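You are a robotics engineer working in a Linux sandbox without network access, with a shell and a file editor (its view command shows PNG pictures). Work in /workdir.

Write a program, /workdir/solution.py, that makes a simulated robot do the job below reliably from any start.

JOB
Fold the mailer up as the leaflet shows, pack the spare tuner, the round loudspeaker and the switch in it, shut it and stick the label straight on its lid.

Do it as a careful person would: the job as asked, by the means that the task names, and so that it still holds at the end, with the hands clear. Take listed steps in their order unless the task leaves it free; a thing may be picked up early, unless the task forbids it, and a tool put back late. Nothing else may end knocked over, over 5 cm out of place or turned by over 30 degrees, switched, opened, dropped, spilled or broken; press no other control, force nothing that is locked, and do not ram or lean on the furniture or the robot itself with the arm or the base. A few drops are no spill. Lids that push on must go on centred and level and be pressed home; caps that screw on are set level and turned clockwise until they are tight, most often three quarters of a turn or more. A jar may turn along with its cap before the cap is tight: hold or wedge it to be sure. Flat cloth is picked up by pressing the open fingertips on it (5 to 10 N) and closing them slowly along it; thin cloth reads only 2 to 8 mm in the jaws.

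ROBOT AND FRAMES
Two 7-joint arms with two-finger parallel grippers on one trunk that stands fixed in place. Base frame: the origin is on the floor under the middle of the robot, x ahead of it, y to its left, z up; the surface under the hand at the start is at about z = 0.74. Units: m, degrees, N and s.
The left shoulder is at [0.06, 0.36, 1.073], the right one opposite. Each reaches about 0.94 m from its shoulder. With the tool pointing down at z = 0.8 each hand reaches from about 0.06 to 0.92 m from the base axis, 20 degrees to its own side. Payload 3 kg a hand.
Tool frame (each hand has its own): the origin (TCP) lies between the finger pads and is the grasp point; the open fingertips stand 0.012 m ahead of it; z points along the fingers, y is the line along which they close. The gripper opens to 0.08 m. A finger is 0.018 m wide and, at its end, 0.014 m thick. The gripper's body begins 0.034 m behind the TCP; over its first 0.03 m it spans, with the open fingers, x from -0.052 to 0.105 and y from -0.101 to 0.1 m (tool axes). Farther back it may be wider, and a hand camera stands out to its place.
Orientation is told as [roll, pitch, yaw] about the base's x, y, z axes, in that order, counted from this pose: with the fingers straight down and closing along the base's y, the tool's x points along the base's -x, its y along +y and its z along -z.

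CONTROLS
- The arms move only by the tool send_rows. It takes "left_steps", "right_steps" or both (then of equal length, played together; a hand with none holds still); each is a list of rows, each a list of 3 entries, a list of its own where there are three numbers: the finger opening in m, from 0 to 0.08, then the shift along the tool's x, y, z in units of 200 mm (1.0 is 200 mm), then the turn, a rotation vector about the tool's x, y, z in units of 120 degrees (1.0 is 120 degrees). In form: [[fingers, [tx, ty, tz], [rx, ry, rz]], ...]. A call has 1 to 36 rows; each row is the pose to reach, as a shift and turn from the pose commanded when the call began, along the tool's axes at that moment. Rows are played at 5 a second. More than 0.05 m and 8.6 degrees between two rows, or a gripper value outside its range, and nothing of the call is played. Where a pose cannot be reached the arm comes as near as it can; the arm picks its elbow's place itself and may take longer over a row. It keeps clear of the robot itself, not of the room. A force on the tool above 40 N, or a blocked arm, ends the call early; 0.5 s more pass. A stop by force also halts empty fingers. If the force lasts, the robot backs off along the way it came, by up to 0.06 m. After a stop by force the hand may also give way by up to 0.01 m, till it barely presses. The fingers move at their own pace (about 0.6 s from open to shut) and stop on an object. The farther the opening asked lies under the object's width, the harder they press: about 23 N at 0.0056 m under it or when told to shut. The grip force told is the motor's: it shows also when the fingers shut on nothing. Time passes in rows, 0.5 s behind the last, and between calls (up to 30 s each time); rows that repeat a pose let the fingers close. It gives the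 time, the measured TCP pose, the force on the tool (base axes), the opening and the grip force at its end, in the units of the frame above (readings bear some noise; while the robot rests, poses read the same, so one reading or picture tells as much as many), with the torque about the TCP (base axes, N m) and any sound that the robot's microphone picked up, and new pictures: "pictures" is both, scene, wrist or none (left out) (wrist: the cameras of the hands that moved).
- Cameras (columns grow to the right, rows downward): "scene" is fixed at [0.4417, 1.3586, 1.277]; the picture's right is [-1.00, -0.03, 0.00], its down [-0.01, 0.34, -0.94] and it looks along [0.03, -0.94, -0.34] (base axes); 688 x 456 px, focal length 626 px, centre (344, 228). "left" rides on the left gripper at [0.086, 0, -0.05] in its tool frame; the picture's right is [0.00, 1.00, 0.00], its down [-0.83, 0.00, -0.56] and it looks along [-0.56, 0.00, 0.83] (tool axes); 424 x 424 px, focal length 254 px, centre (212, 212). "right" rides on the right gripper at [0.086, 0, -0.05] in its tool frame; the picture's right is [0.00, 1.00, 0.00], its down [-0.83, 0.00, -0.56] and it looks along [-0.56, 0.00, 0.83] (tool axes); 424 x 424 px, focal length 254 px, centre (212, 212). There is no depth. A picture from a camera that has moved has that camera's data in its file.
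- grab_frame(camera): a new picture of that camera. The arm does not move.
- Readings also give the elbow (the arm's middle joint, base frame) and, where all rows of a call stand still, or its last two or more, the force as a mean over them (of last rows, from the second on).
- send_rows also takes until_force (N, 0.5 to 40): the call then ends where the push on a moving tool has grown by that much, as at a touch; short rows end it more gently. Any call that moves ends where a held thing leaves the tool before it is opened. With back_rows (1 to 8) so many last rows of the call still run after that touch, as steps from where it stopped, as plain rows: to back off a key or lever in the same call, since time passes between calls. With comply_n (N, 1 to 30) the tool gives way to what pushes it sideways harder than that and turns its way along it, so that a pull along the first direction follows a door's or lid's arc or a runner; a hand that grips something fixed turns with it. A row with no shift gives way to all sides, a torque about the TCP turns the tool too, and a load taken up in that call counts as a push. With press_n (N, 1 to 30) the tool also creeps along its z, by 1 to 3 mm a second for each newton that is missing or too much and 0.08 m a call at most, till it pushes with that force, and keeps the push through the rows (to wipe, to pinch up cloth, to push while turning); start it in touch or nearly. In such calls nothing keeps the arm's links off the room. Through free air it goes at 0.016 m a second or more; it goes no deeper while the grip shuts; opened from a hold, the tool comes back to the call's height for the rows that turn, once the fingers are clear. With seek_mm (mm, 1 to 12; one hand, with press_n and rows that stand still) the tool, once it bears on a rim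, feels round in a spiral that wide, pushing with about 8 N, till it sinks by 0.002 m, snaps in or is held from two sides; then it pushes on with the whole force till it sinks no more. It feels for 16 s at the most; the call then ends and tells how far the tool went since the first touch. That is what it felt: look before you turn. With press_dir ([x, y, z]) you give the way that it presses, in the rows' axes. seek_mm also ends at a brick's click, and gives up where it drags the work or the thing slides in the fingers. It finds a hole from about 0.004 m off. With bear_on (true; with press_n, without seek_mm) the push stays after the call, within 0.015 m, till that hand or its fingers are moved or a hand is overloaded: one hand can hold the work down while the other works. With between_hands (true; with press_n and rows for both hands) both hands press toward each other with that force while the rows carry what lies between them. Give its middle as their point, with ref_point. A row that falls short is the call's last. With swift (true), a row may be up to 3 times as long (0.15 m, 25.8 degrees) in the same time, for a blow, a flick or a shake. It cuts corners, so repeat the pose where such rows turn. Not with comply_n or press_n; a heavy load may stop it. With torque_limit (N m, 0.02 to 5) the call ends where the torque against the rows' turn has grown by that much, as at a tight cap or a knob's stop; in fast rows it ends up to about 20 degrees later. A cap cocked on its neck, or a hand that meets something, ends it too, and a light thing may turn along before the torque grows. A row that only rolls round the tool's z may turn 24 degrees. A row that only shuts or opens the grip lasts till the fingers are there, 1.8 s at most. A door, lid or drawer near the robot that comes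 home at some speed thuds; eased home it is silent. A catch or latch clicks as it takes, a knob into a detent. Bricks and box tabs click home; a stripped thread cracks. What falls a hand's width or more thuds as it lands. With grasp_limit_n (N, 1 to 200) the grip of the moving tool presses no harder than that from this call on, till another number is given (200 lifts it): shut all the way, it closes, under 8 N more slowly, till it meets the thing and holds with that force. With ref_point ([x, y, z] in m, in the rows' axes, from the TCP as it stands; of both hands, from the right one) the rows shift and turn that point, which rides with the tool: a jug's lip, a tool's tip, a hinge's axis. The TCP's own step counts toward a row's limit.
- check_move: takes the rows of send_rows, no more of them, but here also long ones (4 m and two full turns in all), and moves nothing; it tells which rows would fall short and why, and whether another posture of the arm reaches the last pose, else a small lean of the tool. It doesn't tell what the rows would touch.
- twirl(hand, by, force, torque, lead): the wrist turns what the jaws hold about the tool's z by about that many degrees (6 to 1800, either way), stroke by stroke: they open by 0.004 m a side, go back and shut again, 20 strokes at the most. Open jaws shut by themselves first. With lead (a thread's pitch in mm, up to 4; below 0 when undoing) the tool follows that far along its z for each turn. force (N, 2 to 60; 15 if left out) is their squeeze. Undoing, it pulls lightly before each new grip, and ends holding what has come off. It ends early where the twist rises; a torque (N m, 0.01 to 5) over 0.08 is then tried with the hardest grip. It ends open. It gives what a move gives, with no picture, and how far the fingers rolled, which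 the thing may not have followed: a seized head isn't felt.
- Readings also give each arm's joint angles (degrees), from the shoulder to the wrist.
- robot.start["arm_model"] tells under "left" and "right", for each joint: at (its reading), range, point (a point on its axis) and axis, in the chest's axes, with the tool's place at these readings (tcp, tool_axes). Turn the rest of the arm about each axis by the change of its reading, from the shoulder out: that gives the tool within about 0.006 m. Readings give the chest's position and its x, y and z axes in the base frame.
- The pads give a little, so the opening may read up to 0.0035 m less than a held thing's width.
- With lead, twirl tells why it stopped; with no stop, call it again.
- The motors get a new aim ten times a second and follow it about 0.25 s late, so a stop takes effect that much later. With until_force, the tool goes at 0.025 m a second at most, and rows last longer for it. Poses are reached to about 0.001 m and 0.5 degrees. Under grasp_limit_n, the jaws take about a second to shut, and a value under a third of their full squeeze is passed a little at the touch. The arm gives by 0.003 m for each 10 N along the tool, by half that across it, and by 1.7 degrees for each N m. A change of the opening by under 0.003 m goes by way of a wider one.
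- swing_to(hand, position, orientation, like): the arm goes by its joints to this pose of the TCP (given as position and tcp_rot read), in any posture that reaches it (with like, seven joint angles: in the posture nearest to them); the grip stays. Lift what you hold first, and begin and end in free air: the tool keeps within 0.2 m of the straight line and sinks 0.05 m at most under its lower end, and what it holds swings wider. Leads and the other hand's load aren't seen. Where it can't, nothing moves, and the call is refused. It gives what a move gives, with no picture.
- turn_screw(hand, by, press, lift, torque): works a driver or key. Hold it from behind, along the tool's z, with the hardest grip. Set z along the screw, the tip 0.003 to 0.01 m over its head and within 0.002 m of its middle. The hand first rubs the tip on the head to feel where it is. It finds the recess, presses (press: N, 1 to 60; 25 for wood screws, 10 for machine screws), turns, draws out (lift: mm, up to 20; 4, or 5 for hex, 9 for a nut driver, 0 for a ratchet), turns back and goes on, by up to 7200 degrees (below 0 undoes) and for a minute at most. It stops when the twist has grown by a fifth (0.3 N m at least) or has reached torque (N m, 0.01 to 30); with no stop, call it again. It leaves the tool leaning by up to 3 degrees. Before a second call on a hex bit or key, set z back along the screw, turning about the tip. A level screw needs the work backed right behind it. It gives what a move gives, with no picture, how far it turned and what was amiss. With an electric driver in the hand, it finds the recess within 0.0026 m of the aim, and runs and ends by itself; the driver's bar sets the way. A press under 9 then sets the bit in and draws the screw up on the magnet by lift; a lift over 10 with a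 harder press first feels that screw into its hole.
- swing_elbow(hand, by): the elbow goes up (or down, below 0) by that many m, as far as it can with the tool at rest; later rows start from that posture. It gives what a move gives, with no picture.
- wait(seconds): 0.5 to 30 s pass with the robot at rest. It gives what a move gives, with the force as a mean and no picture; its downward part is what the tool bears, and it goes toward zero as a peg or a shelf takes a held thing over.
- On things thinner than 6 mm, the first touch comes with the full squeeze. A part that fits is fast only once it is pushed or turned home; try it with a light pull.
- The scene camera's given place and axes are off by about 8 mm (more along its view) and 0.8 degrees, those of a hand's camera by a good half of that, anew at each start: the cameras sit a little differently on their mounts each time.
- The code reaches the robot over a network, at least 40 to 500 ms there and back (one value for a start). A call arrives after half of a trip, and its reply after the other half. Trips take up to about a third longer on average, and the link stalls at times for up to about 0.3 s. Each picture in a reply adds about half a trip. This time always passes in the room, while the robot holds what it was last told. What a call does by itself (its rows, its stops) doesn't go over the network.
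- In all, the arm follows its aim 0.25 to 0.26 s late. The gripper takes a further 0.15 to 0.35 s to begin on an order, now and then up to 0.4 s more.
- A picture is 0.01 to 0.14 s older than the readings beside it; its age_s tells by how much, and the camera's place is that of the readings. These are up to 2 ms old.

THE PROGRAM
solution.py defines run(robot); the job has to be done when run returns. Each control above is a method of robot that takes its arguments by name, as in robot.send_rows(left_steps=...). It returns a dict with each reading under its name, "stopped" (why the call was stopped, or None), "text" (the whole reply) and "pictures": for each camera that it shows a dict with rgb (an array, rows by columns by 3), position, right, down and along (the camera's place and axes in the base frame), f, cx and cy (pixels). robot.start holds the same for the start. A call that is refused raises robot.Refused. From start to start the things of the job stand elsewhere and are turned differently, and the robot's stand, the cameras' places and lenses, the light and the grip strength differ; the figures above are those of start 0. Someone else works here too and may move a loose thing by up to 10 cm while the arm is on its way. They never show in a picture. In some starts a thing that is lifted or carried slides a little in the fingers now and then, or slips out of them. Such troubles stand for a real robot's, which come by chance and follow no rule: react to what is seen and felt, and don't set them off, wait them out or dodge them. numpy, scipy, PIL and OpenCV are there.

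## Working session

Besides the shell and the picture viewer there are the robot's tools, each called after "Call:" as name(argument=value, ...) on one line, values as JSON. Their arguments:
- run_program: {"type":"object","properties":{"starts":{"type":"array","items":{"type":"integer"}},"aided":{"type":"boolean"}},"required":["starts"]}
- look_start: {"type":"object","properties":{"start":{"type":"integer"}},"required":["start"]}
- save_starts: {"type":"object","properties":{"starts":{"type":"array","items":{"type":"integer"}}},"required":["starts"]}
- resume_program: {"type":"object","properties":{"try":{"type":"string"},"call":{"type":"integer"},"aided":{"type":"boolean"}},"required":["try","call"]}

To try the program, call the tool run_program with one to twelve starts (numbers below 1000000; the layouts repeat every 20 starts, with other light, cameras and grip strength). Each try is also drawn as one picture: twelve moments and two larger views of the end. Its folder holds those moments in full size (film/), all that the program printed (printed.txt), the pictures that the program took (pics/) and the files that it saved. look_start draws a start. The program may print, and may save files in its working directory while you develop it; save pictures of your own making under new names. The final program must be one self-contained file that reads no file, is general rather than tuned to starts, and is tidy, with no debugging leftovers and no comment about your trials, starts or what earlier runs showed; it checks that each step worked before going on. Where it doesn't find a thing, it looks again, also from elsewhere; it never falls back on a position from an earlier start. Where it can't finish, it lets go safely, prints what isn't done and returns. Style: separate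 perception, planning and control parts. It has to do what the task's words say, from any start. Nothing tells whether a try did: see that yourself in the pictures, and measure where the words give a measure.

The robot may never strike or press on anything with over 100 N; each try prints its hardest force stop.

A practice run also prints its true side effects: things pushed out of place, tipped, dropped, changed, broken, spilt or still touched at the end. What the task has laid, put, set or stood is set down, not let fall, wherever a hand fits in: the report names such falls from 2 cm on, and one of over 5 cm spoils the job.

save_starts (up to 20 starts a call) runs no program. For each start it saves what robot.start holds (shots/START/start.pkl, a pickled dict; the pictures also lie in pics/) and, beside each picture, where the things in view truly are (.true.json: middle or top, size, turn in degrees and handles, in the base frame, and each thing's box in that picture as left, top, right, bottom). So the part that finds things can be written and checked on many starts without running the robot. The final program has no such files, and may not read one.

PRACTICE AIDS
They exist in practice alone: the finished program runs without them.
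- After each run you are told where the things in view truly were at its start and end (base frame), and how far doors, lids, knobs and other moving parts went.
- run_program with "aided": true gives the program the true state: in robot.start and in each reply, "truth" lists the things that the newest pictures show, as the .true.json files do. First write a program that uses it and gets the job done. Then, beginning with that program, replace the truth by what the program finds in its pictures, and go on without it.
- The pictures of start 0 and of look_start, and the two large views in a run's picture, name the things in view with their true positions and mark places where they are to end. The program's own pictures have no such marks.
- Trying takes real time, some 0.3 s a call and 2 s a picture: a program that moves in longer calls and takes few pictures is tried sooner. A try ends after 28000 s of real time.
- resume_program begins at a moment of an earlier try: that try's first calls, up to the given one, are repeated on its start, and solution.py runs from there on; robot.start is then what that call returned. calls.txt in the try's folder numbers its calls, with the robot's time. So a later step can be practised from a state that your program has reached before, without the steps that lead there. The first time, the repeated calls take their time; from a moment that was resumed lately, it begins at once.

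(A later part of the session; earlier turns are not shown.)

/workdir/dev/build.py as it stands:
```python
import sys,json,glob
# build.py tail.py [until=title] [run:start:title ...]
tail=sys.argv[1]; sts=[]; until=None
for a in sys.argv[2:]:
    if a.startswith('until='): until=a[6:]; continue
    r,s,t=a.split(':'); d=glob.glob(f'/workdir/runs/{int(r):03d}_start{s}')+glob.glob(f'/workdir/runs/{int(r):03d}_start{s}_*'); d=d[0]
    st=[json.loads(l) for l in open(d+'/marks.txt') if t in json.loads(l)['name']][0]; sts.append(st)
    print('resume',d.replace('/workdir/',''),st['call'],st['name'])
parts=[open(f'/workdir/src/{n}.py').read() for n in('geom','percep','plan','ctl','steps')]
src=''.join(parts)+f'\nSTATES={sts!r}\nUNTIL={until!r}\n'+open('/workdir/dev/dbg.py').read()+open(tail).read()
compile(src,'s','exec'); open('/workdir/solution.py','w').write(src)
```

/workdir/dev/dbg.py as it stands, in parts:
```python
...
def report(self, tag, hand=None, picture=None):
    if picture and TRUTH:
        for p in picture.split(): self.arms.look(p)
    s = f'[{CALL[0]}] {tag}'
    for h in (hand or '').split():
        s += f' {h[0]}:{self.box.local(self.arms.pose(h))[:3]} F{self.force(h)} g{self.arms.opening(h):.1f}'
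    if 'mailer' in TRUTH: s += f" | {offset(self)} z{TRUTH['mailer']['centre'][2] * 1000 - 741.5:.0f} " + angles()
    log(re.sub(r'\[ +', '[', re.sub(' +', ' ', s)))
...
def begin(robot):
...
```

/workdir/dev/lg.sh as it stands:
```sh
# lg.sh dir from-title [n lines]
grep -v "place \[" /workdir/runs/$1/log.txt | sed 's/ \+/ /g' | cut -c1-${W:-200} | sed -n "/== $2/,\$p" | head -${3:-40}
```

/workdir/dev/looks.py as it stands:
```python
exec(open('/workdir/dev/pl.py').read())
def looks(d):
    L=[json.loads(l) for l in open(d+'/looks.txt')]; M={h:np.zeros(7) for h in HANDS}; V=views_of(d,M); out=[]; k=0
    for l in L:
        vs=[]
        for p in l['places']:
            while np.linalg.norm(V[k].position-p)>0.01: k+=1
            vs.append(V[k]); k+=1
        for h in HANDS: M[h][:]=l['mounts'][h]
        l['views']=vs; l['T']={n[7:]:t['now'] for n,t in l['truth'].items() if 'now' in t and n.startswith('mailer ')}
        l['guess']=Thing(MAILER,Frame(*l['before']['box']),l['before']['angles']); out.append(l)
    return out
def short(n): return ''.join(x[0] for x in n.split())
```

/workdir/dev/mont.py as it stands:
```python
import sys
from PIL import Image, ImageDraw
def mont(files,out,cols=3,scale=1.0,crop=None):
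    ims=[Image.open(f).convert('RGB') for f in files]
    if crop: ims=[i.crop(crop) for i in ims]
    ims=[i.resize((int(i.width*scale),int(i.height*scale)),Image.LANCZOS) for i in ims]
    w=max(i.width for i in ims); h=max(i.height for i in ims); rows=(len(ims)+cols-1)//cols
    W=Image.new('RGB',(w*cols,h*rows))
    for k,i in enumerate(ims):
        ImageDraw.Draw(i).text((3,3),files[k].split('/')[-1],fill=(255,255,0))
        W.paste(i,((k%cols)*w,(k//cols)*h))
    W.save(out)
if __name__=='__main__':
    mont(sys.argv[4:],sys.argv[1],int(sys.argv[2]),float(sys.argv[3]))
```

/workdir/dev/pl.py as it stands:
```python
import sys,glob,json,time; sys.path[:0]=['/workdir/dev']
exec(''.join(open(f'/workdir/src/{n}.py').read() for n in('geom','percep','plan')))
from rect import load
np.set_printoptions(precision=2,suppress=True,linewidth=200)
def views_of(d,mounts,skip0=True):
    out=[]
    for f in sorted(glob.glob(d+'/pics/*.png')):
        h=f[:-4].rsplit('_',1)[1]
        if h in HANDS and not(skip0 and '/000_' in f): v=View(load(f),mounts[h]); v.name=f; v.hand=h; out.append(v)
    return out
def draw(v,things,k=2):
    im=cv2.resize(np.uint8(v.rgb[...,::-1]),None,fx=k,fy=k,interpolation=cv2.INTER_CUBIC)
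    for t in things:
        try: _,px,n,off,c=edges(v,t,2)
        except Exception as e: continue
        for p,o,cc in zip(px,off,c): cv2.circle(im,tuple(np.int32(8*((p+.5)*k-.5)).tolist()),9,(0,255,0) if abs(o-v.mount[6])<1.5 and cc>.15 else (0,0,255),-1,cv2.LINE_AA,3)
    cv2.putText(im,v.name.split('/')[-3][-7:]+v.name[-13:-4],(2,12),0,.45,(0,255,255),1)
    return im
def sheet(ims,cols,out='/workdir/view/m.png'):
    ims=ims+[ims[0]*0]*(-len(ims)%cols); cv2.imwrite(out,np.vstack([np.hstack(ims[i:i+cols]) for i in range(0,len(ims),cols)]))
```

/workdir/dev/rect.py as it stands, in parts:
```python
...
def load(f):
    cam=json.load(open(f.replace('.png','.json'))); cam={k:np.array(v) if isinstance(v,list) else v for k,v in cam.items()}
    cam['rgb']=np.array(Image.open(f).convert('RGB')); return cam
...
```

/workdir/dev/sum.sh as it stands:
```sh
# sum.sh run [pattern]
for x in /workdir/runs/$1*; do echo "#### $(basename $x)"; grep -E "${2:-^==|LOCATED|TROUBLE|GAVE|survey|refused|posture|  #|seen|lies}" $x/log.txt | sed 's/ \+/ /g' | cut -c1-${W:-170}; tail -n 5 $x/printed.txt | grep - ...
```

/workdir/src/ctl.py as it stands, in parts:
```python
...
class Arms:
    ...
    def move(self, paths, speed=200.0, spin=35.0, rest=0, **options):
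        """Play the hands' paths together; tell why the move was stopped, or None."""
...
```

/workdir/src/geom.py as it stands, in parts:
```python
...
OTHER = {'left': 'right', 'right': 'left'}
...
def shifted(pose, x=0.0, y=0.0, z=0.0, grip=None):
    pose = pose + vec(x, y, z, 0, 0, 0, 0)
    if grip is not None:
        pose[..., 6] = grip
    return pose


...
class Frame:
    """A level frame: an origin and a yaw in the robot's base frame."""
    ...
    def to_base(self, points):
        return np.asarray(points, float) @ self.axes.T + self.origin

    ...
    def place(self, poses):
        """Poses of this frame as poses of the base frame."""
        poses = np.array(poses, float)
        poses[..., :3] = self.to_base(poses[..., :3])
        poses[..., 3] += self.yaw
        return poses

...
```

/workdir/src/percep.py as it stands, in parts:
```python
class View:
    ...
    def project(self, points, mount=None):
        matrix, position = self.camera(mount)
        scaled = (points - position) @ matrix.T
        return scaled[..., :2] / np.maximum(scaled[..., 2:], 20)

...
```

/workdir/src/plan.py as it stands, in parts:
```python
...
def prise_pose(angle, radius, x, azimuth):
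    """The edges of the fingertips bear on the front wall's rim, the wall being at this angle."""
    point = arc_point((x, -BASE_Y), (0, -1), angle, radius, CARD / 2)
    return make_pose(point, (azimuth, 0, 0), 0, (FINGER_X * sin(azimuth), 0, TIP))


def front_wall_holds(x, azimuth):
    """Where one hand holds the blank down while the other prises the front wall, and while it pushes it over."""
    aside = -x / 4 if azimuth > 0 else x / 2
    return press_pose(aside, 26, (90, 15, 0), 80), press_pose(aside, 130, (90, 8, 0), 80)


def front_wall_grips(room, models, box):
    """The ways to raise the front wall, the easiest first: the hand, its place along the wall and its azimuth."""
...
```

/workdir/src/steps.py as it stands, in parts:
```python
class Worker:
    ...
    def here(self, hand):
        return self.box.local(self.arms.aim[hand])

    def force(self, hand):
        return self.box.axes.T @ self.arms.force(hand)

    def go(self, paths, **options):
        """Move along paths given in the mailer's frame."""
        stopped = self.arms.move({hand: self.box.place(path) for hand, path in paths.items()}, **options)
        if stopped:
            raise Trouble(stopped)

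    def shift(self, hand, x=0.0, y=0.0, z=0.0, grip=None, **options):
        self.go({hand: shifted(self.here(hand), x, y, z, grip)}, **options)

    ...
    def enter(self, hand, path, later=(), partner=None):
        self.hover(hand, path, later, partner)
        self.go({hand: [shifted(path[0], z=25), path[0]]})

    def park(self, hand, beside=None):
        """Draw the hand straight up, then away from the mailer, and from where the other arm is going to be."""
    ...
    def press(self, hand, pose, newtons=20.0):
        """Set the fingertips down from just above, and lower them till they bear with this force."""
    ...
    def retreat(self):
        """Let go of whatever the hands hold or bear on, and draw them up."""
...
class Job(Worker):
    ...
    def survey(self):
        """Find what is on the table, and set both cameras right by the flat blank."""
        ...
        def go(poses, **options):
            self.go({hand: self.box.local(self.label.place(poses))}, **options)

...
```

```bash
cd /workdir; W=200 sh dev/sum.sh 069 'BAD|TROUBLE|GAVE|refused|check|  #|seen|lies|clicks|^== end' | grep -v "held thing left\|heard"
```

```text
#### 069_start0
 clicks 2
 clicks 2
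 seen loudspeaker [-0.4 0.4 0. ] 127.8
 lies loudspeaker [5.2 7.2 3. ] -37
 lies_at [0.71, 0.73, 0.74]
 seen tuner [-4.7 0.1 0. ] -0.4
 # 366 stopped in row 3 (left hand): the force on the tool changed by as much as was asked; the commanded pose now lies on the row's line, as far along as the tool got
 lies tuner [-43.9 3.1 3. ] 91
 lies_at [0.43, 0.52, 0.57]
 seen switch [-8.5 0.3 0. ] -0.9
TROUBLE the left hand does not hold the switch [ 19.7 30.1 21. 126.2 6.8 19.1 20.8] [ 4.8 -35.6 1.4 155. 0.7 60.5 -0.8]
 seen switch [-7.8 -0.3 0. ] -1.0
 # 417 stopped in row 3 (left hand): the force on the tool changed by as much as was asked; the commanded pose now lies on the row's line, as far along as the tool got
 lies switch [ 51.7 -14.7 3. ] -90
 lies_at [0.63, 0.83, 0.86]
 check left left hand would fall short: row 1, 2, 3, 4, 5, 6, 7 (row 1: the arm would meet the other arm; short by 0.024 m and 0.0 degrees; another posture of the arm reaches the last pose)
 check left left hand would fall short: row 1, 2, 3, 4, 5, 6, 7 (row 1: the arm would meet the other arm; short by 0.026 m and 0.0 degrees; another posture of the arm reaches the last pose)
 check left left hand would fall short: row 1, 2, 3, 4, 5, 6, 7 (row 1: the arm would meet the other arm; short by 0.026 m and 0.0 degrees; another posture of the arm reaches the last pose)
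 check left left hand would fall short: row 1, 2, 3, 4, 5, 6, 7 (row 1: the arm would meet the other arm; short by 0.029 m and 0.0 degrees; another posture of the arm reaches the last pose)
 # 580 left hand out of reach, approached as far as the arm can: row 3 (row 3: the arm would meet the other arm; short by 0.023 m and 0.0 degrees)
 # 581 left hand out of reach, approached as far as the arm can: row 1 (row 1: the arm would meet the other arm; short by 0.01 m and 6.0 degrees)
== end call 619 clock 1315.1
#### 069_start1
 # 90 stopped in row 7 (left hand): the force on the tool passed its limit at 40 N (the readings are from after the stop); the commanded pose is now the measured one
TROUBLE stopped in row 7 (left hand): the force on the tool passed its limit at 40 N (the readings are from after the stop); the commanded pose is now the measured one [ 1.3 38. 49. 134.3 -58.6 32.9 7
[102] LOCATED 0.93 d(0.3,5.0,1.0) bw=19/19 BAD BOX
 clicks 2
 clicks 2
 seen loudspeaker [-0.2 0.9 0. ] 60.9
 lies loudspeaker [5.6 7.2 3. ] 29
 lies_at [0.69, 0.71, 0.74]
 seen tuner [-3.9 -0.6 0. ] 0.2
 lies tuner [-44.5 -5.5 3. ] -91
 lies_at [0.59, 0.6, 0.61]
 seen switch [-9. -0.2 0. ] -0.6
 lies switch [49.5 -8.1 3. ] 90
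 lies_at [0.77, 0.84, 0.86]
 # 521 stopped in row 1 (right hand): the force on the tool passed its limit at 40 N (the readings are from after the stop); the commanded pose is now the measured one
TROUBLE stopped in row 1 (right hand): the force on the tool passed its limit at 40 N (the readings are from after the stop); the commanded pose is now the measured one [-13.9 -18.5 0.7 141. 0.4 57.3 
 # 541 stopped in row 1 (right hand): the force on the tool passed its limit at 40 N (the readings are from after the stop); the commanded pose is now the measured one
TROUBLE stopped in row 1 (right hand): the force on the tool passed its limit at 40 N (the readings are from after the stop); the commanded pose is now the measured one [-13.8 -18.5 0.7 141.1 0.4 57.3
 refused right it found no way there; nothing moved
 refused right it found no way there; nothing moved
 refused right it found no way there; nothing moved
TROUBLE the right arm finds no way [-13.8 -18.5 0.6 141.1 0.4 57.3 -0.3] [ 27.9 -32.6 -33.7 156.5 139.1 2.5 108.4]
 refused right it found no way there; nothing moved
 refused right it found no way there; nothing moved
GAVE UP three attempts failed
#### 069_start12
 clicks 2
 clicks 2
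 check left left hand would fall short: row 2, 3, 4, 5, 6, 7, 8, 9, 10, 11, 12 (row 2: the arm would meet the robot's body; short by 0.038 m and 0.0 degrees; another posture of the arm reaches the las
TROUBLE the left arm cannot follow its path from any posture [-143.2 65. 136.2 165.1 -25.8 78.1 -64.4] [ 3.2 -39.2 0.5 157.3 0.4 61.9 -0.6]
 check left left hand would fall short: row 5, 6, 7, 8, 9 (row 5: the arm would meet the robot's body; short by 0.0 m and 10.0 degrees; another posture of the arm reaches the last pose)
TROUBLE the left arm cannot follow its path from any posture [-139.4 63.9 133.6 162.8 -26.1 81. -79.9] [ 3.2 -39.2 0.5 157.3 0.4 61.9 -0.6]
 check left left hand would fall short: row 2, 3, 4, 5, 6, 7, 8 (row 2: the arm would meet the robot's body; short by 0.069 m and 0.0 degrees; another posture of the arm reaches the last pose)
TROUBLE the left arm cannot follow its path from any posture [-135.3 74.6 129.3 164.9 -34.9 83.4 -49.4] [ 3.2 -39.2 0.5 157.3 0.4 61.9 -0.6]
GAVE UP three attempts failed
#### 069_start5
 # 40 stopped in row 7 (right hand): the force on the tool passed its limit at 40 N (the readings are from after the stop); the commanded pose is now the measured one
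TROUBLE stopped in row 7 (right hand): the force on the tool passed its limit at 40 N (the readings are from after the stop); the commanded pose is now the measured one [-15.1 58.7 53.1 113.8 -48.4 45
 # 62 stopped in row 5 (right hand): the force on the tool passed its limit at 40 N (the readings are from after the stop); the commanded pose is now the measured one
TROUBLE stopped in row 5 (right hand): the force on the tool passed its limit at 40 N (the readings are from after the stop); the commanded pose is now the measured one [-13.8 63.1 55.3 108.7 -51.1 48
 # 84 stopped in row 5 (right hand): the force on the tool passed its limit at 40 N (the readings are from after the stop); the commanded pose is now the measured one
TROUBLE stopped in row 5 (right hand): the force on the tool passed its limit at 40 N (the readings are from after the stop); the commanded pose is now the measured one [ -1.3 53.2 42.6 107.7 -31.9 41
GAVE UP three attempts failed
```

```bash
cd /workdir; W=190 sh dev/lg.sh 069_start5 'raise the front' 26 | grep -v "TROUBLE\|  #\| # "; echo; W=190 sh dev/lg.sh 069_start1 'raise the back' 9 | grep -v TROUBLE; echo; W=200 sh dev/lg.sh 069_start1 'shut the lid' 44 | grep -v "TROUBLE\|refused"| sed 's/ \(fw\|lbe\|lfe\|rbe\|rfe\|l[io]w\|r[io]w\|.wt\)=[0-9]*//g'
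```

```text
== raise the front wall call 28 clock 36.9
 lifter [(3.0, 'right', 40, 90), (3.0, 'right', 28, -90), (3.1, 'right', 55, -90)]
 lifter right 40 90
[37] pressed l:[-9.5 29.3 16.7] F[-8.6 -3.4 23.9] g79.8 | d(-0.6,0.7,-0.3) z-0 
[39] pressed r:[39.8 -122. 12.2] F[0.1 0.2 1.9] g0.1 | d(-0.5,0.6,-0.3) z-0 
[51] LOCATED 0.96 d(-0.2,0.3,-0.5) fw=0/0
 lifter [(3.0, 'right', 40, 90), (3.0, 'right', 28, -90), (3.1, 'right', 55, -90)]
 lifter right 28 -90
[59] pressed l:[14.3 29.3 16.8] F[-8.8 -2.9 22.8] g79.7 | d(-0.0,0.5,-0.3) z-0 
[61] pressed r:[27.7 -122.2 12.5] F[-0. -0.3 2.3] g0.0 | d(0.2,0.5,-0.3) z-0 
[73] LOCATED 0.96 d(-0.5,-0.0,-0.5) fw=0/0
 lifter [(3.0, 'right', 40, 90), (3.0, 'right', 28, -90), (3.1, 'right', 55, -90)]
 lifter right 55 -90
[81] pressed l:[27.7 28.9 16.7] F[-5.7 -3.5 22.1] g79.8 | d(-0.1,0.3,-0.3) z-0 
[83] pressed r:[54.9 -122.8 12.5] F[0. -0.2 1.7] g0.0 | d(-0.1,0.3,-0.3) z-0 
[95] LOCATED 0.96 d(-0.4,0.7,-0.3) fw=0/-0
GAVE UP three attempts failed

== raise the back wall call 72 clock 172.6
[77] gripped l:[-72. -53.7 42.8] F[0. 0.1 0.3] g3.0 | d(-1.1,-0.6,-0.3) z0 fw=90
[79] dragged l:[-71.8 -53.4 42.6] F[-0.2 -0.5 3.4] g3.0 | d(-1.0,0.3,0.0) z0 fw=90
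[85] pressed r:[72.3 79.1 16.9] F[2.6 -5.1 20.7] g0.3 | d(-0.8,0.2,0.0) z-0 fw=90
[86] base up l:[-71.7 -15.1 117.4] F[2.4 1.5 -5. ] g2.7 | d(-1.6,19.6,-1.7) z38 bw=43 fw=57
 # 90 stopped in row 7 (left hand): the force on the tool passed its limit at 40 N (the readings are from after the stop); the commanded pose is now the measured one
[102] LOCATED 0.93 d(0.3,5.0,1.0) bw=19/19 BAD BOX
[109] pressed l:[-192.5 -0.2 15.6] F[-4.2 -5.6 21.8] g49.9 | d(0.4,-2.2,-0.1) z0 bw=19 fw=83

== shut the lid call 479 clock 1082.7
[484] alone r:[27.2 -50. 129.4] F[-0.2 -0.9 2.9] g39.9 | d(-0.6,-0.7,0.3) z-0 bw=91 llw=94 l=32 rlw=97 tf=93
[489] (50, 114) r:[28. -51.4 99.3] F[0. -3.4 -0.4] g40.0 l:[-27.7 28.6 102.7] F[0.4 3.7 5.8] g40.2 | d(-0.3,-0.1,0.3) z-0 bw=91 llw=94 l=44 rlw=97 tf=113
[491] (62, 115) r:[28.2 -56.2 79.5] F[0.6 -3.3 -0.4] g40.1 l:[-27.7 21.4 93.7] F[-0.1 1.3 5.3] g40.2 | d(-0.4,0.4,0.4) z-0 bw=91 llw=94 l=57 rlw=97 tf=114
[493] (68, 112) r:[29.1 -58.1 69.9] F[-0.2 -3. -0.6] g40.1 l:[-27.5 18.2 89.1] F[0.4 2.3 4.2] g40.1 | d(-0.1,1.5,0.5) z-0 bw=91 llw=94 l=64 rlw=97 tf=111
[496] 84 l:[-27.6 11.9 76.2] F[-0.2 -0.1 3. ] g40.3 | d(-0.3,1.4,0.6) z-0 bw=91 llw=94 l=81 rlw=97 tf=97
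[497] 90 l:[-27.5 10.9 73.4] F[-0.5 -1.1 8.2] g40.2 | d(-0.3,1.3,0.5) z-0 bw=91 llw=94 l=85 rlw=97 tf=94
[498] 94 l:[-27.5 10.5 72.1] F[0.3 -1. 12.9] g40.2 | d(-0.3,1.3,0.5) z-0 bw=91 llw=94 l=86 rlw=97 tf=93
[510] LOCATED 0.92 d(0.8,-1.7,0.1) l=91/90
== stick the label on call 510 clock 1142.6
 label grips [(4.1, 'right', 34, 0), (4.8, 'right', 46, -30), (5.1, 'right', 44, 0)]
 # 521 stopped in row 1 (right hand): the force on the tool passed its limit at 40 N (the readings are from after the stop); the commanded pose is now the measured one
[530] LOCATED 0.92 d(0.3,-1.7,-0.0) 
 label grips [(4.1, 'right', 34, 0), (4.8, 'right', 46, -30), (5.1, 'right', 44, 0)]
 # 541 stopped in row 1 (right hand): the force on the tool passed its limit at 40 N (the readings are from after the stop); the commanded pose is now the measured one
[550] LOCATED 0.88 d(0.7,-1.6,-0.0) 
 label grips [(4.3, 'right', 34, 0), (4.5, 'right', 44, 0), (5.5, 'right', 46, 30)]
[561] 1240.6 gripped [ -0.1 -27.3 11. ] F[-0.6 -2.2 -0.2] g0.6 label [ 0.6 -0.8 7. ] -0 tilt 0 [0.815, 0.828]
[563] 1243.1 pull [ -0.1 -25. 19.6] F[ -0.3 5.1 -13.3] g0.6 label [ 0.1 1.3 14. ] -0 tilt 4 [0.821, 0.837]
[601] 1341.1 waited [ 0.2 -27.6 22.4] F[-0.1 0.1 -0. ] g0.6 label [ 1. 1.1 11. ] -0 tilt 15 [0.815, 0.838]
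[603] 1345.4 up [ 0.5 -27.4 72.1] F[-0.4 -0.2 0.2] g0.6 label [ 0.4 -1.8 53. ] -0 tilt 40 [0.847, 0.89]
[619] LOCATED 0.89 d(-0.2,-1.8,0.0) 
GAVE UP three attempts failed
```

```bash
cd /workdir && W=200 sh dev/lg.sh 069_start0 'pack the switch' 9 | grep -v TROUBLE | sed 's/ \(fw\|lbe\|lfe\|rbe\|rfe\|l[io]w\|r[io]w\|.wt\)=[0-9]*//g'; W=200 sh dev/lg.sh 069_start0 'shut the lid' 44 | grep -v "TROUBLE\|refused\|check"| sed 's/ \(fw\|lbe\|lfe\|rbe\|rfe\|l[io]w\|r[io]w\|.wt\)=[0-9]*//g'
```

```text
== pack the switch call 372 clock 863.4
 lever 0.93 2.35
 seen switch [-8.5 0.3 0. ] -0.9
[388] held l:[-472. -67.4 24.3] F[-0. -0.2 0.1] g21.2 | d(1.7,0.0,1.0) z-0 rlw=10
 # 389 stopped in row 9 (left hand): the held thing left the tool; the commanded pose is now the measured one
[399] LOCATED 0.81 d(0.3,0.0,1.4) 
 lever 1.87 0.81
 seen switch [-7.8 -0.3 0. ] -1.0
== shut the lid call 505 clock 1122.1
 posture right [ 56. 7. -14. 120. -13. 42. 51.] strain 3.2 [0.6 0.1 0. 0. 0. 0. 1.7 0. 0.1 0. ]
[510] alone r:[26.9 -50.6 129.5] F[-0.1 -1.4 2.9] g39.9 | d(-0.8,-0.5,0.3) z-0 bw=91 llw=93 l=32 rlw=98 tf=92
[515] (50, 114) r:[28.1 -51. 99.2] F[0.1 -4. -0.6] g40.2 l:[-28.2 28.3 102.2] F[-0.6 4.5 5.2] g40.1 | d(-0.3,0.4,0.6) z-0 bw=91 llw=93 l=44 rlw=98 tf=112
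[517] (62, 115) r:[27.9 -55.8 79.8] F[-0.3 -2.9 -0.8] g40.0 l:[-28.2 21. 93.7] F[-1.3 1.8 5.8] g40.1 | d(-0.1,0.4,0.4) z-0 bw=91 llw=93 l=57 rlw=98 tf=114
[519] (68, 112) r:[28.1 -58.6 70.3] F[0.1 -2.7 -0.2] g40.0 l:[-27.9 17.9 88.5] F[1.4 3.1 2.6] g40.7 | d(0.3,2.3,0.6) z-0 bw=91 llw=93 l=65 rlw=98 tf=109
[522] 84 l:[-27.4 11.5 76. ] F[-0.2 0.3 2.1] g40.1 | d(0.2,1.5,0.7) z-0 bw=91 llw=93 l=81 rlw=98 tf=97
[523] 90 l:[-27.5 9.8 71.8] F[0.8 -0.1 2.3] g40.0 | d(-0.0,1.7,0.9) z-0 bw=91 llw=93 l=87 rlw=98 tf=92
[524] 94 l:[-27.9 9.8 68.6] F[1.9 -0.3 4.6] g39.8 | d(-0.2,1.6,0.8) z-0 bw=91 llw=93 l=91 rlw=98 tf=88
[536] LOCATED 0.94 d(0.3,-0.7,0.5) l=91/91
== stick the label on call 536 clock 1179.2
 label grips [(6.1, 'left', 44, 0), (6.1, 'left', 54, 0), (6.5, 'left', 34, 0)]
 posture left [ 23. 50. 69. 91. -91. 92. -154.] strain 2.9 [0. 0. 0.5 0. 0. 0.5 1.6 0. 0.2 0. ]
 posture left [ 21. 48. 67. 89. -80. 86. -158.] strain 2.5 [0. 0. 0.6 0. 0. 0.4 1.3 0. 0.2 0. ]
[556] 1210.8 gripped [ 0.4 -23.6 10.9] F[-0. -0. -0.2] g0.0 label [ 0.9 -0.3 -4. ] 0 tilt 0 [0.805, 0.816]
[558] 1213.1 pull [ -0.3 -26. 21.6] F[ 0.1 0.1 -0.1] g0.0 label [ 0.9 -0.3 0. ] 0 tilt 0 [0.815, 0.816]
[559] 1213.1 waited [ -0.3 -26. 21.6] F[ 0.1 0.1 -0.1] g0.0 label [ 0.9 -0.3 0. ] 0 tilt 0 [0.815, 0.816]
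[561] 1217.3 up [ -0.2 -25.8 70.5] F[-1.2 0.9 -0.1] g0.0 label [ 0.9 -0.3 0. ] 0 tilt 0 [0.815, 0.816]
 posture left [ -59. 39. 107. 140. -85. 60. -172.] strain 4.9 [0.1 0.1 0. 0. 0. 0. 0.1 0. 0. 0. ]
[567] 1228.2 laid [ 0.2 -26.8 21.2] F[ 0.1 0.3 -0.2] g0.0 label [292.4 -47.7 19.5] 11 tilt 0 [0.815, 0.816]
 posture right [ -9. 63. 78. 72. -37. 102. -119.] strain 4.2 [0. 0.1 2.5 0.2 0. 1.1 0. 0. 0.2 0. ]
[574] pressed r:[15.6 32.1 72.1] F[2. 6.1 8. ] g14.2 | d(0.2,-0.6,0.4) z-0 bw=91 llw=93 l=91 rlw=98 tf=88
[576] 1247.3 off [ -0.6 -52.2 41.5] F[-0. 0. 0.3] g6.2 label [292.4 -47.7 19.5] 11 tilt 0 [0.815, 0.816]
 # 580 left hand out of reach, approached as far as the arm can: row 3 (row 3: the arm would meet the other arm; short by 0.023 m and 0.0 degrees)
 # 581 left hand out of reach, approached as far as the arm can: row 1 (row 1: the arm would meet the other arm; short by 0.01 m and 6.0 degrees)
[590] pressed r:[14.7 23.6 69.1] F[3.6 -3.9 10.9] g0.0 | d(-0.2,-0.6,0.4) z-0 bw=91 llw=93 l=91 rlw=98 tf=88
[593] pressed r:[-11.3 23.8 69.1] F[3.7 -3.2 10.9] g0.0 | d(-0.4,-0.5,0.5) z-0 bw=91 llw=93 l=91 rlw=98 tf=88
[596] pressed r:[41.1 24.5 69.2] F[3.4 -3.7 11.5] g0.0 | d(-0.4,-0.6,0.5) z-0 bw=91 llw=93 l=91 rlw=98 tf=88
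[599] pressed r:[14.6 2.7 68.1] F[3.7 -3.6 11.1] g0.0 | d(-0.5,-0.4,0.4) z-0 bw=91 llw=93 l=91 rlw=98 tf=88
[603] pressed r:[-11.5 3. 68.2] F[3.7 -3.7 10.9] g0.0 | d(-0.8,-0.3,0.4) z-0 bw=91 llw=93 l=91 rlw=98 tf=88
[606] pressed r:[40.5 3.2 68.2] F[4. -3.4 11.6] g0.0 | d(-1.3,0.2,0.5) z-0 bw=91 llw=93 l=91 rlw=98 tf=88
[610] pressed r:[14.4 -18.3 67.3] F[1.8 -2.7 10.7] g0.0 | d(-1.3,0.4,0.4) z-0 bw=91 llw=93 l=91 rlw=98 tf=88
[613] pressed r:[-11.6 -17.5 67.2] F[2.6 -2.4 8.9] g0.0 | d(-1.4,0.4,0.5) z-0 bw=91 llw=93 l=91 rlw=98 tf=88
[616] pressed r:[41.1 -17.7 67.2] F[2.1 -0.2 9.1] g0.0 | d(-1.4,0.4,0.5) z-0 bw=91 llw=93 l=91 rlw=98 tf=88
[617] 1313.4 dabbed [ 26.3 -18.6 47.1] F[-0.4 0.5 0.1] g0.0 label [292.4 -47.7 19.5] 11 tilt 0 [0.815, 0.816]
== end call 619 clock 1315.1
```

```bash
cd /workdir && grep -n "TROUBLE\|posture" runs/069_start1/log.txt | sed 's/stopped in.*measured one//; s/ \+/ /g' | tail -7 | cut -c1-200; sed -n 512,524p runs/069_start1/calls.txt | tr '\n' ';'; echo; W=220 sh dev/lg.sh 069_start12 'pack the loud' 12 | grep -v check; ls runs/069_start1/film runs/069_start5/film | tr '\n' ' '; python dev/mont.py view/m.png 3 0.62 runs/069_start5/film/0[3-4]*.png runs/069_start5/film/07*.png runs/069_start1/film/1[01]*.png runs/069_start12/film/11*.png
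```

```text
24:TROUBLE [ 1.3 38. 49. 134.3 -58.6 32.9 7.5] [ 0.8 13.8 18.2 145.3 30.5 31.2 -179.9]
119: posture right [ 79. -22. -43. 148. -47. 39. 69.] strain 2.9 [0.1 0.3 0. 0. 0. 0. 1.2 0. 0.1 0. ]
158:TROUBLE [-13.9 -18.5 0.7 141. 0.4 57.3 -0.3] [ 28.7 11.9 -38.8 159. 147.9 48.8 105.2]
162:TROUBLE [-13.8 -18.5 0.7 141.1 0.4 57.3 -0.2] [ 28.7 12.1 -38.9 159. 147.7 49.2 105.2]
172:TROUBLE the right arm finds no way [-13.8 -18.5 0.6 141.1 0.4 57.3 -0.3] [ 27.9 -32.6 -33.7 156.5 139.1 2.5 108.4]
512 1147.2 s wait;513 1147.3 s grab_frame;514 1152.3 s swing_to;515 1153.1 s send_rows;516 1157.2 s swing_to;517 1157.4 s check_move;518 1159.2 s send_rows;519 1162.1 s send_rows;520 1163.3 s send_rows;521 1164.5 s send_rows;522 1165.7 s send_rows;523 1167.4 s send_rows;524 1172.0 s swing_to;
== pack the loudspeaker call 310 clock 743.5
 posture left [-151. 60. 144. 166. -18. 75. -72.] strain 117.7 [19.9 3.5 0. 0. 0. 0. 4.3 85.6 0.4 4.1]
TROUBLE the left arm cannot follow its path from any posture [-143.2 65. 136.2 165.1 -25.8 78.1 -64.4] [ 3.2 -39.2 0.5 157.3 0.4 61.9 -0.6]
[327] LOCATED 0.84 d(1.0,-1.2,0.5) 
 posture left [-143. 61. 137. 163. -23. 79. -83.] strain 61.2 [16.6 2.5 0. 0. 0. 0. 4.3 36.2 0.3 1.3]
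TROUBLE the left arm cannot follow its path from any posture [-139.4 63.9 133.6 162.8 -26.1 81. -79.9] [ 3.2 -39.2 0.5 157.3 0.4 61.9 -0.6]
[343] LOCATED 0.84 d(0.6,-1.1,0.4) 
 posture left [-152. 61. 144. 167. -19. 74. -66.] strain 117.0 [22.6 3.3 0. 0. 0. 0. 4.3 81.9 0.4 4.5]
TROUBLE the left arm cannot follow its path from any posture [-135.3 74.6 129.3 164.9 -34.9 83.4 -49.4] [ 3.2 -39.2 0.5 157.3 0.4 61.9 -0.6]
runs/069_start1/film: 00_0s.png 01_36s.png 02_92s.png 03_184s.png 04_270s.png 05_408s.png 06_566s.png 07_758s.png 08_997s.png 09_1104s.png 10_1227s.png 11_1364s.png  runs/069_start5/film: 00_0s.png 01_12s.png 02_26s.png 03_63s.png 04_76s.png 05_89s.png 06_96s.png 07_120s.png 08_137s.png 09_167s.png 10_188s.png 11_200s.png 
```

View /workdir/view/m.png

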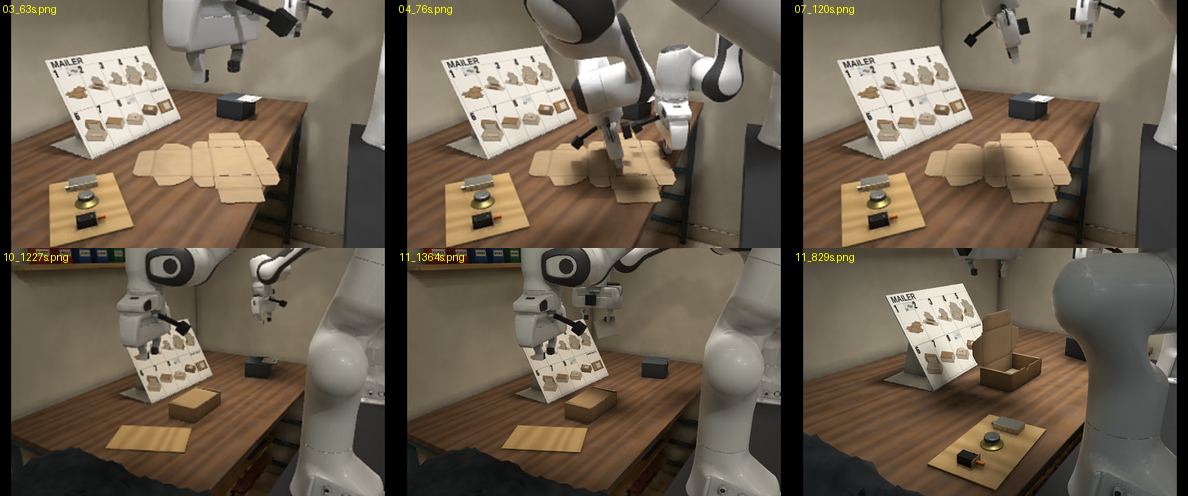

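```bash
cd /workdir && cat dev/rooms.py | head -30; cat > dev/t3.py <<'E'
exec(open('/workdir/dev/looks.py').read())
m=json.loads(open('/workdir/runs/069_start5/marks.txt').readline()); B=Frame(*m['box']); print(m['edge'],m['box'])
for x in (40,28,55): print(B.to_base([(x+a,-122+b,0) for a in(-14,14) for b in (-8.6,8.6)])[:,0])
l=looks('/workdir/runs/069_start5')[0]; ims=[]
for v in l['views']:
    im=draw(v,[],2)
    for x in (40,28,55):
        p=v.project(B.to_base([(x-14,-130.6,0),(x+14,-130.6,0),(x+14,-113.4,0),(x-14,-113.4,0)])); cv2.polylines(im,[np.int32(2*p+.5)],True,(0,255,0),1)
    c=np.int32(2*p.mean(0)); ims.append(cv2.resize(cv2.copyMakeBorder(im,200,200,200,200,0)[c[1]+50:c[1]+350,c[0]+50:c[0]+350],None,fx=1.5,fy=1.5))
sheet(ims,2)
import pickle
R=pickle.load(open('/workdir/dev/rooms.pkl','rb')); print(type(R), list(R.items())[0] if isinstance(R,dict) else R[0])
E
python dev/t3.py; cat dev/dry.py
```

```text
exec(open('/workdir/dev/pl.py').read())
import pickle
out={}
for s in range(20):
    d=glob.glob(f'/workdir/runs/06[01]_start{s}')[0]; mounts={h:np.zeros(7) for h in HANDS}
    A=views_of(d,mounts); V=A[:2]; C=A[2:8]
    t=fit(C,find_blank(C[::3]),calibrate=True,radii=(9,6,4,3,2,2))
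    f=lambda t:(t.frame.origin.tolist(),t.frame.yaw)
    out[s]=dict(box=f(t),board=f(find_board(V)),label=f(find_label(V)),leaflet=f(find_leaflet(V)),wall=table_edge(V,1,span(-900,-380,4),span(380,700,10)),edge=table_edge(A[:8],0,span(190,420,4),span(-400,500,10)),mounts=mounts)
    print(s,{k:np.r_[v[0][:2],v[1]].round().tolist() if isinstance(v,tuple) else round(v) for k,v in out[s].items() if k!='mounts'},flush=True)
pickle.dump(out,open('/workdir/dev/rooms.pkl','wb'))
332.7586206896552 [[460.5576017176428, -35.24431821244135, 740.0], 296.49013526674366]
[355.27 370.66 367.76 383.15]
[349.91 365.31 362.4  377.8 ]
[361.96 377.35 374.45 389.84]
<class 'dict'> (0, {'box': ([497.5590152288183, 7.462333379720367, 740.0], 40.4002556354796), 'board': ([518.8980208186388, 410.7722657729162, 740.0], 6.760256716266871), 'label': ([452.73871882650326, -246.53974644221526, 815.0], -80.27971491279753), 'leaflet': ([737.8421749589993, -1.9415885537809578, 740.0], -106.0379836406348), 'wall': np.float64(-588.0), 'edge': np.float64(285.1724137931035), 'mounts': {'left': array([ 2.43, -2.86,  3.92, -0.15,  0.1 , -0.23,  0.15]), 'right': array([ 4.81,  1.56,  2.1 , -0.57,  0.55,  0.34,  0.19])}})
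# kinematic dry run: python dev/dry.py start...
import sys,os,inspect,time,pickle,numpy as np
sys.path.insert(0,'/workdir/dev'); os.chdir('/workdir')
from maps import things
R=pickle.load(open('dev/rooms.pkl','rb')); SRC=open('solution.py').read(); VERB=os.environ.get('V')
def dry(s):
    G={}; exec(compile(SRC,'/workdir/solution.py','exec'),G); r=R[s]; F=G['Frame']; A=G['Arms']; J=G['Job']; W=G['Worker']; OUT=[]
    st=pickle.load(open(f'shots/{s}/start.pkl','rb')); G['TRUTH'].update({k:v for k,v in things(s).items() if not k.startswith('mailer')})
    Q={h:np.array(st[h+'_joint angles']) for h in G['HANDS']}
    class Fake: start=st
    SKIP=('go','travel','shift','press','rise','enter','hover','park','grip_wall','let_go','<module>')
    def who(): f=[f for f in inspect.stack(0)[2:] if f.function not in SKIP][0]; return f.function
    WORST={}
    def worst(k,v): WORST[k]=min(WORST.get(k,99),round(v))
    def move(self,paths,speed=200.,spin=35.,rest=0,**o):
        paths={h:np.atleast_2d(np.array(p,float)) for h,p in paths.items()}; rows=self.rows(paths,min(speed,100),min(spin,25)); w=who()
        for h in rows:
            q=Q[h][None]; m=job.models[h]; sub=rows[h][::max(2,len(rows[h])//30)]+rows[h][-1:]
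            if 'label' not in w and w!='pack':
                c=job.room.clearance(G['hand_points'](sub)).min()
                if c<6: worst(f'{w}:{h[0]}:room',c)
            if w=='take_wall' and speed==80 and spin==20:
                c=min(job.room.clearance(F(p[:3]-G['yaw_matrix'](p[3]-job.here(h)[3])@job.here(h)[:3],p[3]-job.here(h)[3]).to_base(G['card_points'](job.angles))).min() for p in sub)
                if c<6: worst('drag',c)
            for p in sub:
                q,pts,Jc,e=m.approach(q,p,3); mg=np.minimum(q-m.limits[:,0],m.limits[:,1]-q).min()
                if mg<3: worst(f'{w}:{h[0]}:limit',mg)
                ap=G['gap_between'](m.outline(q[0]),job.models[G['OTHER'][h]].outline(Q[G['OTHER'][h]]))[0]
                if ap<int(os.environ.get('AP',10)): worst(f'{w}:apart',ap)
            Q[h]=q[0]; self.aim[h]=rows[h][-1].copy()
    def swing(self,h,p,q): Q[h]=q; self.aim[h]=np.r_[p[:6],self.aim[h][6]]; return True
    A.swing=swing; A.joints=lambda s,h:Q[h]; A.move=move; A.wait=A.look=lambda *a:None; A.can_follow=lambda *a:True
    A.pose=(lambda old:lambda s,h: s.aim[h].copy() if h in s.aim else old(s,h))(A.pose)
    A.force=lambda s,h: np.array([0,0,0.1]); W.force=lambda s,h:np.array([0,-17,20.]); W.press=lambda s,h,p,n=0:s.go({h:p}); W.check_grip=lambda *a:None
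    W.report=J.part_seen=J.part_left=J.label_report=lambda *a,**k:None; W.picture=lambda *a:None
    G['log']=lambda *a: OUT.append(' '.join(map(str,a))) if VERB or a[0].strip() in('lifter','label grips') else None
    def planned(self,h,q,strain):
        if strain>3: OUT.append(f'   strain {who()} {h} {strain:.1f} {self.models[h].worst}')
    W.planned=planned
    def locate(self,hand,d=()):
        self.park(G['OTHER'][hand])
        for p in((180,5,0),(180+90*G['SIDE'][hand],5,0)): self.sight(hand,self.box.to_base((0,30,20)),400,p)
    J.locate=locate; J.find_label=lambda s,h:s.label; G['confirm']=lambda v,t:t
    def fp(self,n,h):
        t=G['true_part'](n); return G['Thing'](G['PART_SHAPES'][n],t)
    J.find_part=fp
    job=J(Fake()); job.box=F(*r['box']); job.room.wall_y=r['wall']; job.furnish(F(*r['board']),F(*r['label']),F(*r['leaflet']),r['edge'])
    print('start',s); t0=time.time()
    for stp in job.steps()[:int(os.environ.get('N',99))]:
        job.attempt(*stp)
        pl=np.r_[job.box.origin[:2],job.box.yaw].round().astype(int).tolist()
        if WORST or OUT or VERB: print(' ',stp[0],pl,WORST or '',*['\n'+o for o in OUT])
        WORST.clear(); OUT.clear()
    print('  %.0f s'%(time.time()-t0),flush=True)
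for s in sys.argv[1:]: dry(int(s))
```

View /workdir/view/m.png

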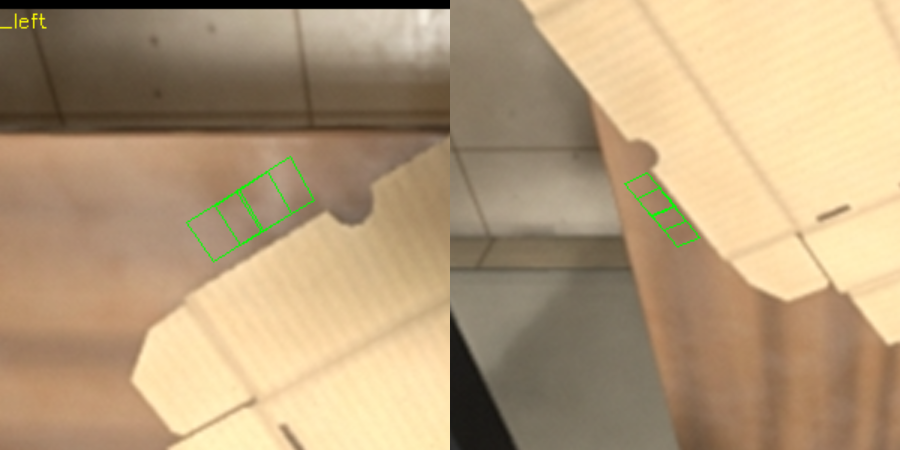

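```bash
cd /workdir && grep -l "passed its limit" runs/*/log.txt runs/*/printed.txt 2>/dev/null | tr '\n' ' '; cat > dev/t2.py <<'E'
def run(robot):
    job = begin(robot); job.survey(); A = job.arms
    lifter, x, azimuth = front_wall_grips(job.room, job.models, job.box)[0]
    holder, (near, hold) = OTHER[lifter], front_wall_holds(x, azimuth)
    job.park(lifter)
    path = [shifted(prise_pose(0, 60, x, azimuth), z=6), prise_pose(45, 50, x, azimuth)]
    job.enter(holder, [shifted(near, z=6)], partner=job.box.place(path)); job.enter(lifter, path)
    P = prise_pose(0, 60, x, azimuth)
    for up, step in ((0, 7), (0, 1), (0.8, 7), (0, 7), (0.8, 7), (1.4, 7), (0, 7), (0.8, 7), (1.4, 7)):
        if job.force(holder)[2] < 20:
            job.go({holder: shifted(near, z=6)}, speed=30); job.press(holder, near, 26)
        job.go({lifter: shifted(P, z=3)}, speed=20)
        job.press(lifter, P, 2.5)
        if up: job.shift(lifter, z=up + job.force(lifter)[2] * 0.3, speed=5, rest=2)
        for k in range(9 if step == 1 else 1):
            r = A.move({lifter: job.box.place(shifted(job.here(lifter), y=step))}, speed=5, rest=2)
            job.report(f'up {up} step {step} {r and r[:20]} M{A.reading[lifter + "_moment"]}', lifter + ' ' + holder)
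            if r: break
        job.shift(lifter, y=-6, speed=20)
    job.retreat()
E
python dev/build.py dev/t2.py
```

```text
runs/006_start18/log.txt runs/011_start16/log.txt runs/012_start16/log.txt runs/014_start16/log.txt runs/015_start16/log.txt runs/016_start16/log.txt runs/018_start16/log.txt runs/019_start16/log.txt runs/025_start16/log.txt runs/026_start16/log.txt runs/061_start12/log.txt runs/061_start14/log.txt runs/061_start15/log.txt runs/061_start18/log.txt runs/061_start19/log.txt runs/062_start16/log.txt runs/064_start16/log.txt runs/065_start0/log.txt runs/069_start1/log.txt runs/069_start5/log.txt runs/003_start2/printed.txt runs/062_start16/printed.txt runs/064_start16/printed.txt runs/069_start1/printed.txt runs/069_start5/printed.txt 
```

Call:
run_program(starts=[5], aided=true)

```text
start 5: the program crashed; ended at 94 s after 57 calls; force stops 2, the hardest at 40 N; side effects: pc mailer is still touched; picture: runs/070_start5/film.png
truly, at the start (base frame, m): mailer middle [0.461, -0.034, 0.741], turned -64.0 degrees; spare tuner middle [0.737, 0.243, 0.753], turned -43.0 degrees; mailer inside top [0.464, -0.033, 0.743], turned -64.0 degrees; round loudspeaker middle [0.675, 0.293, 0.757], turned -133.0 degrees; switch middle [0.616, 0.347, 0.755], turned -133.0 degrees; label middle [0.522, -0.422, 0.815], turned -99.0 degrees; mailer right inner wall middle [0.541, -0.198, 0.741], turned to 0.0 degrees (shut 90.0, open 0.0); label feeder middle [0.571, -0.429, 0.777], turned -99.0 degrees; mailer right wall top middle [0.527, -0.171, 0.741], turned to 0.0 degrees (shut 90.0, open 0.0); mailer right back ear middle [0.582, -0.101, 0.741], turned to 0.0 degrees (shut 90.0, open 0.0); mailer right outer wall middle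 [0.514, -0.143, 0.741], turned to -0.0 degrees (shut 90.0, open 0.0); mailer leaflet middle [0.881, -0.11, 0.873], turned -99.0 degrees; mailer right lid wing middle [0.65, -0.055, 0.741], turned to 0.0 degrees (shut 90.0, open 0.0); order board middle [0.675, 0.293, 0.743], turned -133.0 degrees; mailer left lid wing middle [0.56, 0.128, 0.741], turned to 0.0 degrees (shut 90.0, open 0.0); mailer right front ear middle [0.439, -0.171, 0.741], turned to -0.0 degrees (shut 90.0, open 0.0)
truly, at the end (base frame, m): mailer middle [0.462, -0.035, 0.741], turned -64.0 degrees; spare tuner middle [0.737, 0.243, 0.753], turned -43.0 degrees; mailer inside top [0.465, -0.033, 0.743], turned -64.0 degrees; round loudspeaker middle [0.675, 0.293, 0.757], turned -133.0 degrees; switch middle [0.616, 0.347, 0.755], turned -133.0 degrees; label middle [0.522, -0.422, 0.815], turned -99.0 degrees; mailer back wall middle [0.535, 0.001, 0.742], turned to 0.0 degrees (shut 90.0, open 0.0); mailer front wall middle [0.389, -0.071, 0.742], turned to 0.1 degrees (shut 90.0, open 0.0); mailer right front ear middle [0.44, -0.172, 0.742], turned to -0.0 degrees (shut 90.0, open 0.0); mailer left outer wall middle [0.408, 0.074, 0.742], turned to 0.0 degrees (shut 90.0, open 0.0); mailer left back ear middle [0.483, 0.102, 0.742], turned to 0.0 degrees (shut 90.0, open 0.0); mailer lid middle [0.606, 0.036, 0.742], turned to -0.0 degrees (shut 90.0, open 0.0); mailer right back ear middle [0.583, -0.101, 0.742], turned to 0.0 degrees (shut 90.0, open 0.0); mailer right outer wall middle [0.515, -0.143, 0.742], turned to 0.0 degrees (shut 90.0, open 0.0); mailer left wall top middle [0.395, 0.101, 0.742], turned to -0.0 degrees (shut 90.0, open 0.0); mailer left front ear middle [0.34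, 0.032, 0.742], turned to 0.0 degrees (shut 90.0, open 0.0)
truly, parts that move: mailer right inner wall turns from 90 (shut) to 0 (open) degrees: 0 at the start, 0 to 0 on the way, 0 at the end; mailer right wall top turns from 90 (shut) to 0 (open) degrees: 0 at the start, 0 to 0 on the way, 0 at the end; mailer right back ear turns from 90 (shut) to 0 (open) degrees: 0 at the start, 0 to 0 on the way, 0 at the end; mailer right outer wall turns from 90 (shut) to 0 (open) degrees: -0 at the start, -0 to -0 on the way, 0 at the end; mailer right lid wing turns from 90 (shut) to 0 (open) degrees: 0 at the start, 0 to 0 on the way, 0 at the end; mailer left lid wing turns from 90 (shut) to 0 (open) degrees: 0 at the start, 0 to 0 on the way, 0 at the end; mailer right front ear turns from 90 (shut) to 0 (open) degrees: -0 at the start, -0 to -0 on the way, -0 at the end; mailer back wall turns from 90 (shut) to 0 (open) degrees: -0 at the start, -0 to -0 on the way, 0 at the end
Traceback (most recent call last):
  File "solution.py", line 1865, in run
    job.press(lifter, P, 2.5)
    ~~~~~~~~~^^^^^^^^^^^^^^^^
  File "solution.py", line 1225, in press
    self.go({hand: shifted(pose, z=-newtons / 5)}, speed=7, rest=2)
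    ~~~~~~~^^^^^^^^^^^^^^^^^^^^^^^^^^^^^^^^^^^^^^^^^^^^^^^^^^^^^^^^
  File "solution.py", line 1128, in go
    raise Trouble(stopped)
<run_path>.Trouble: stopped in row 4 (right hand): the force on the tool passed its limit at 40 N (the readings are from after the stop); the commanded pose is now the measured one
```

```bash
cd /workdir && grep -v "pressed l\|  #" runs/070*/log.txt | cut -c1-175
```

```text
   lifter [(3.1, 'right', 40, 90), (3.1, 'right', 28, -90), (3.1, 'right', 55, -90)]
[40] pressed r:[39.3 -122.6 12.1] F[0.6 -0.1 1.9] g0.1 | d(-0.2,0.5,-0.0) z-0 
[41] up 0 step 7 None M[0.04, 0.06, 0.04] r:[39.7 -116.9 12.3] F[0.5 -5.7 3.9] g0.1 l:[-9.3 29.5 16.5] F[-7. -1.2 22.9] g79.7 | d(-0.1,0.5,-0.1) z-0 
[45] pressed r:[39.6 -122.5 12.3] F[1.2 0.5 2.4] g0.1 | d(0.0,0.5,-0.1) z-0 
[46] up 0 step 1 None M[0.01, 0.03, 0.0] r:[39.6 -122.5 12.3] F[0.9 -1.8 3.2] g0.1 l:[-9.2 29.5 16.5] F[-6. -1. 22.6] g79.7 | d(0.1,0.4,-0.1) z-0 
[47] up 0 step 1 None M[0.0, 0.03, 0.03] r:[39.5 -122.2 12.3] F[0.4 -4.1 4.1] g0.1 l:[-9.1 29.5 16.5] F[-6.2 -0.9 22.6] g79.7 | d(0.1,0.4,-0.1) z-0 
[48] up 0 step 1 stopped in row 3 (ri M[0.03, 0.01, 0.0] r:[39.8 -120.1 12.5] F[0.8 -6.3 21.8] g0.1 l:[-9.1 29.5 16.9] F[-6.5 -1.3 22.4] g79.8 | d(0.1,0.6,-0.0) z-0 
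```

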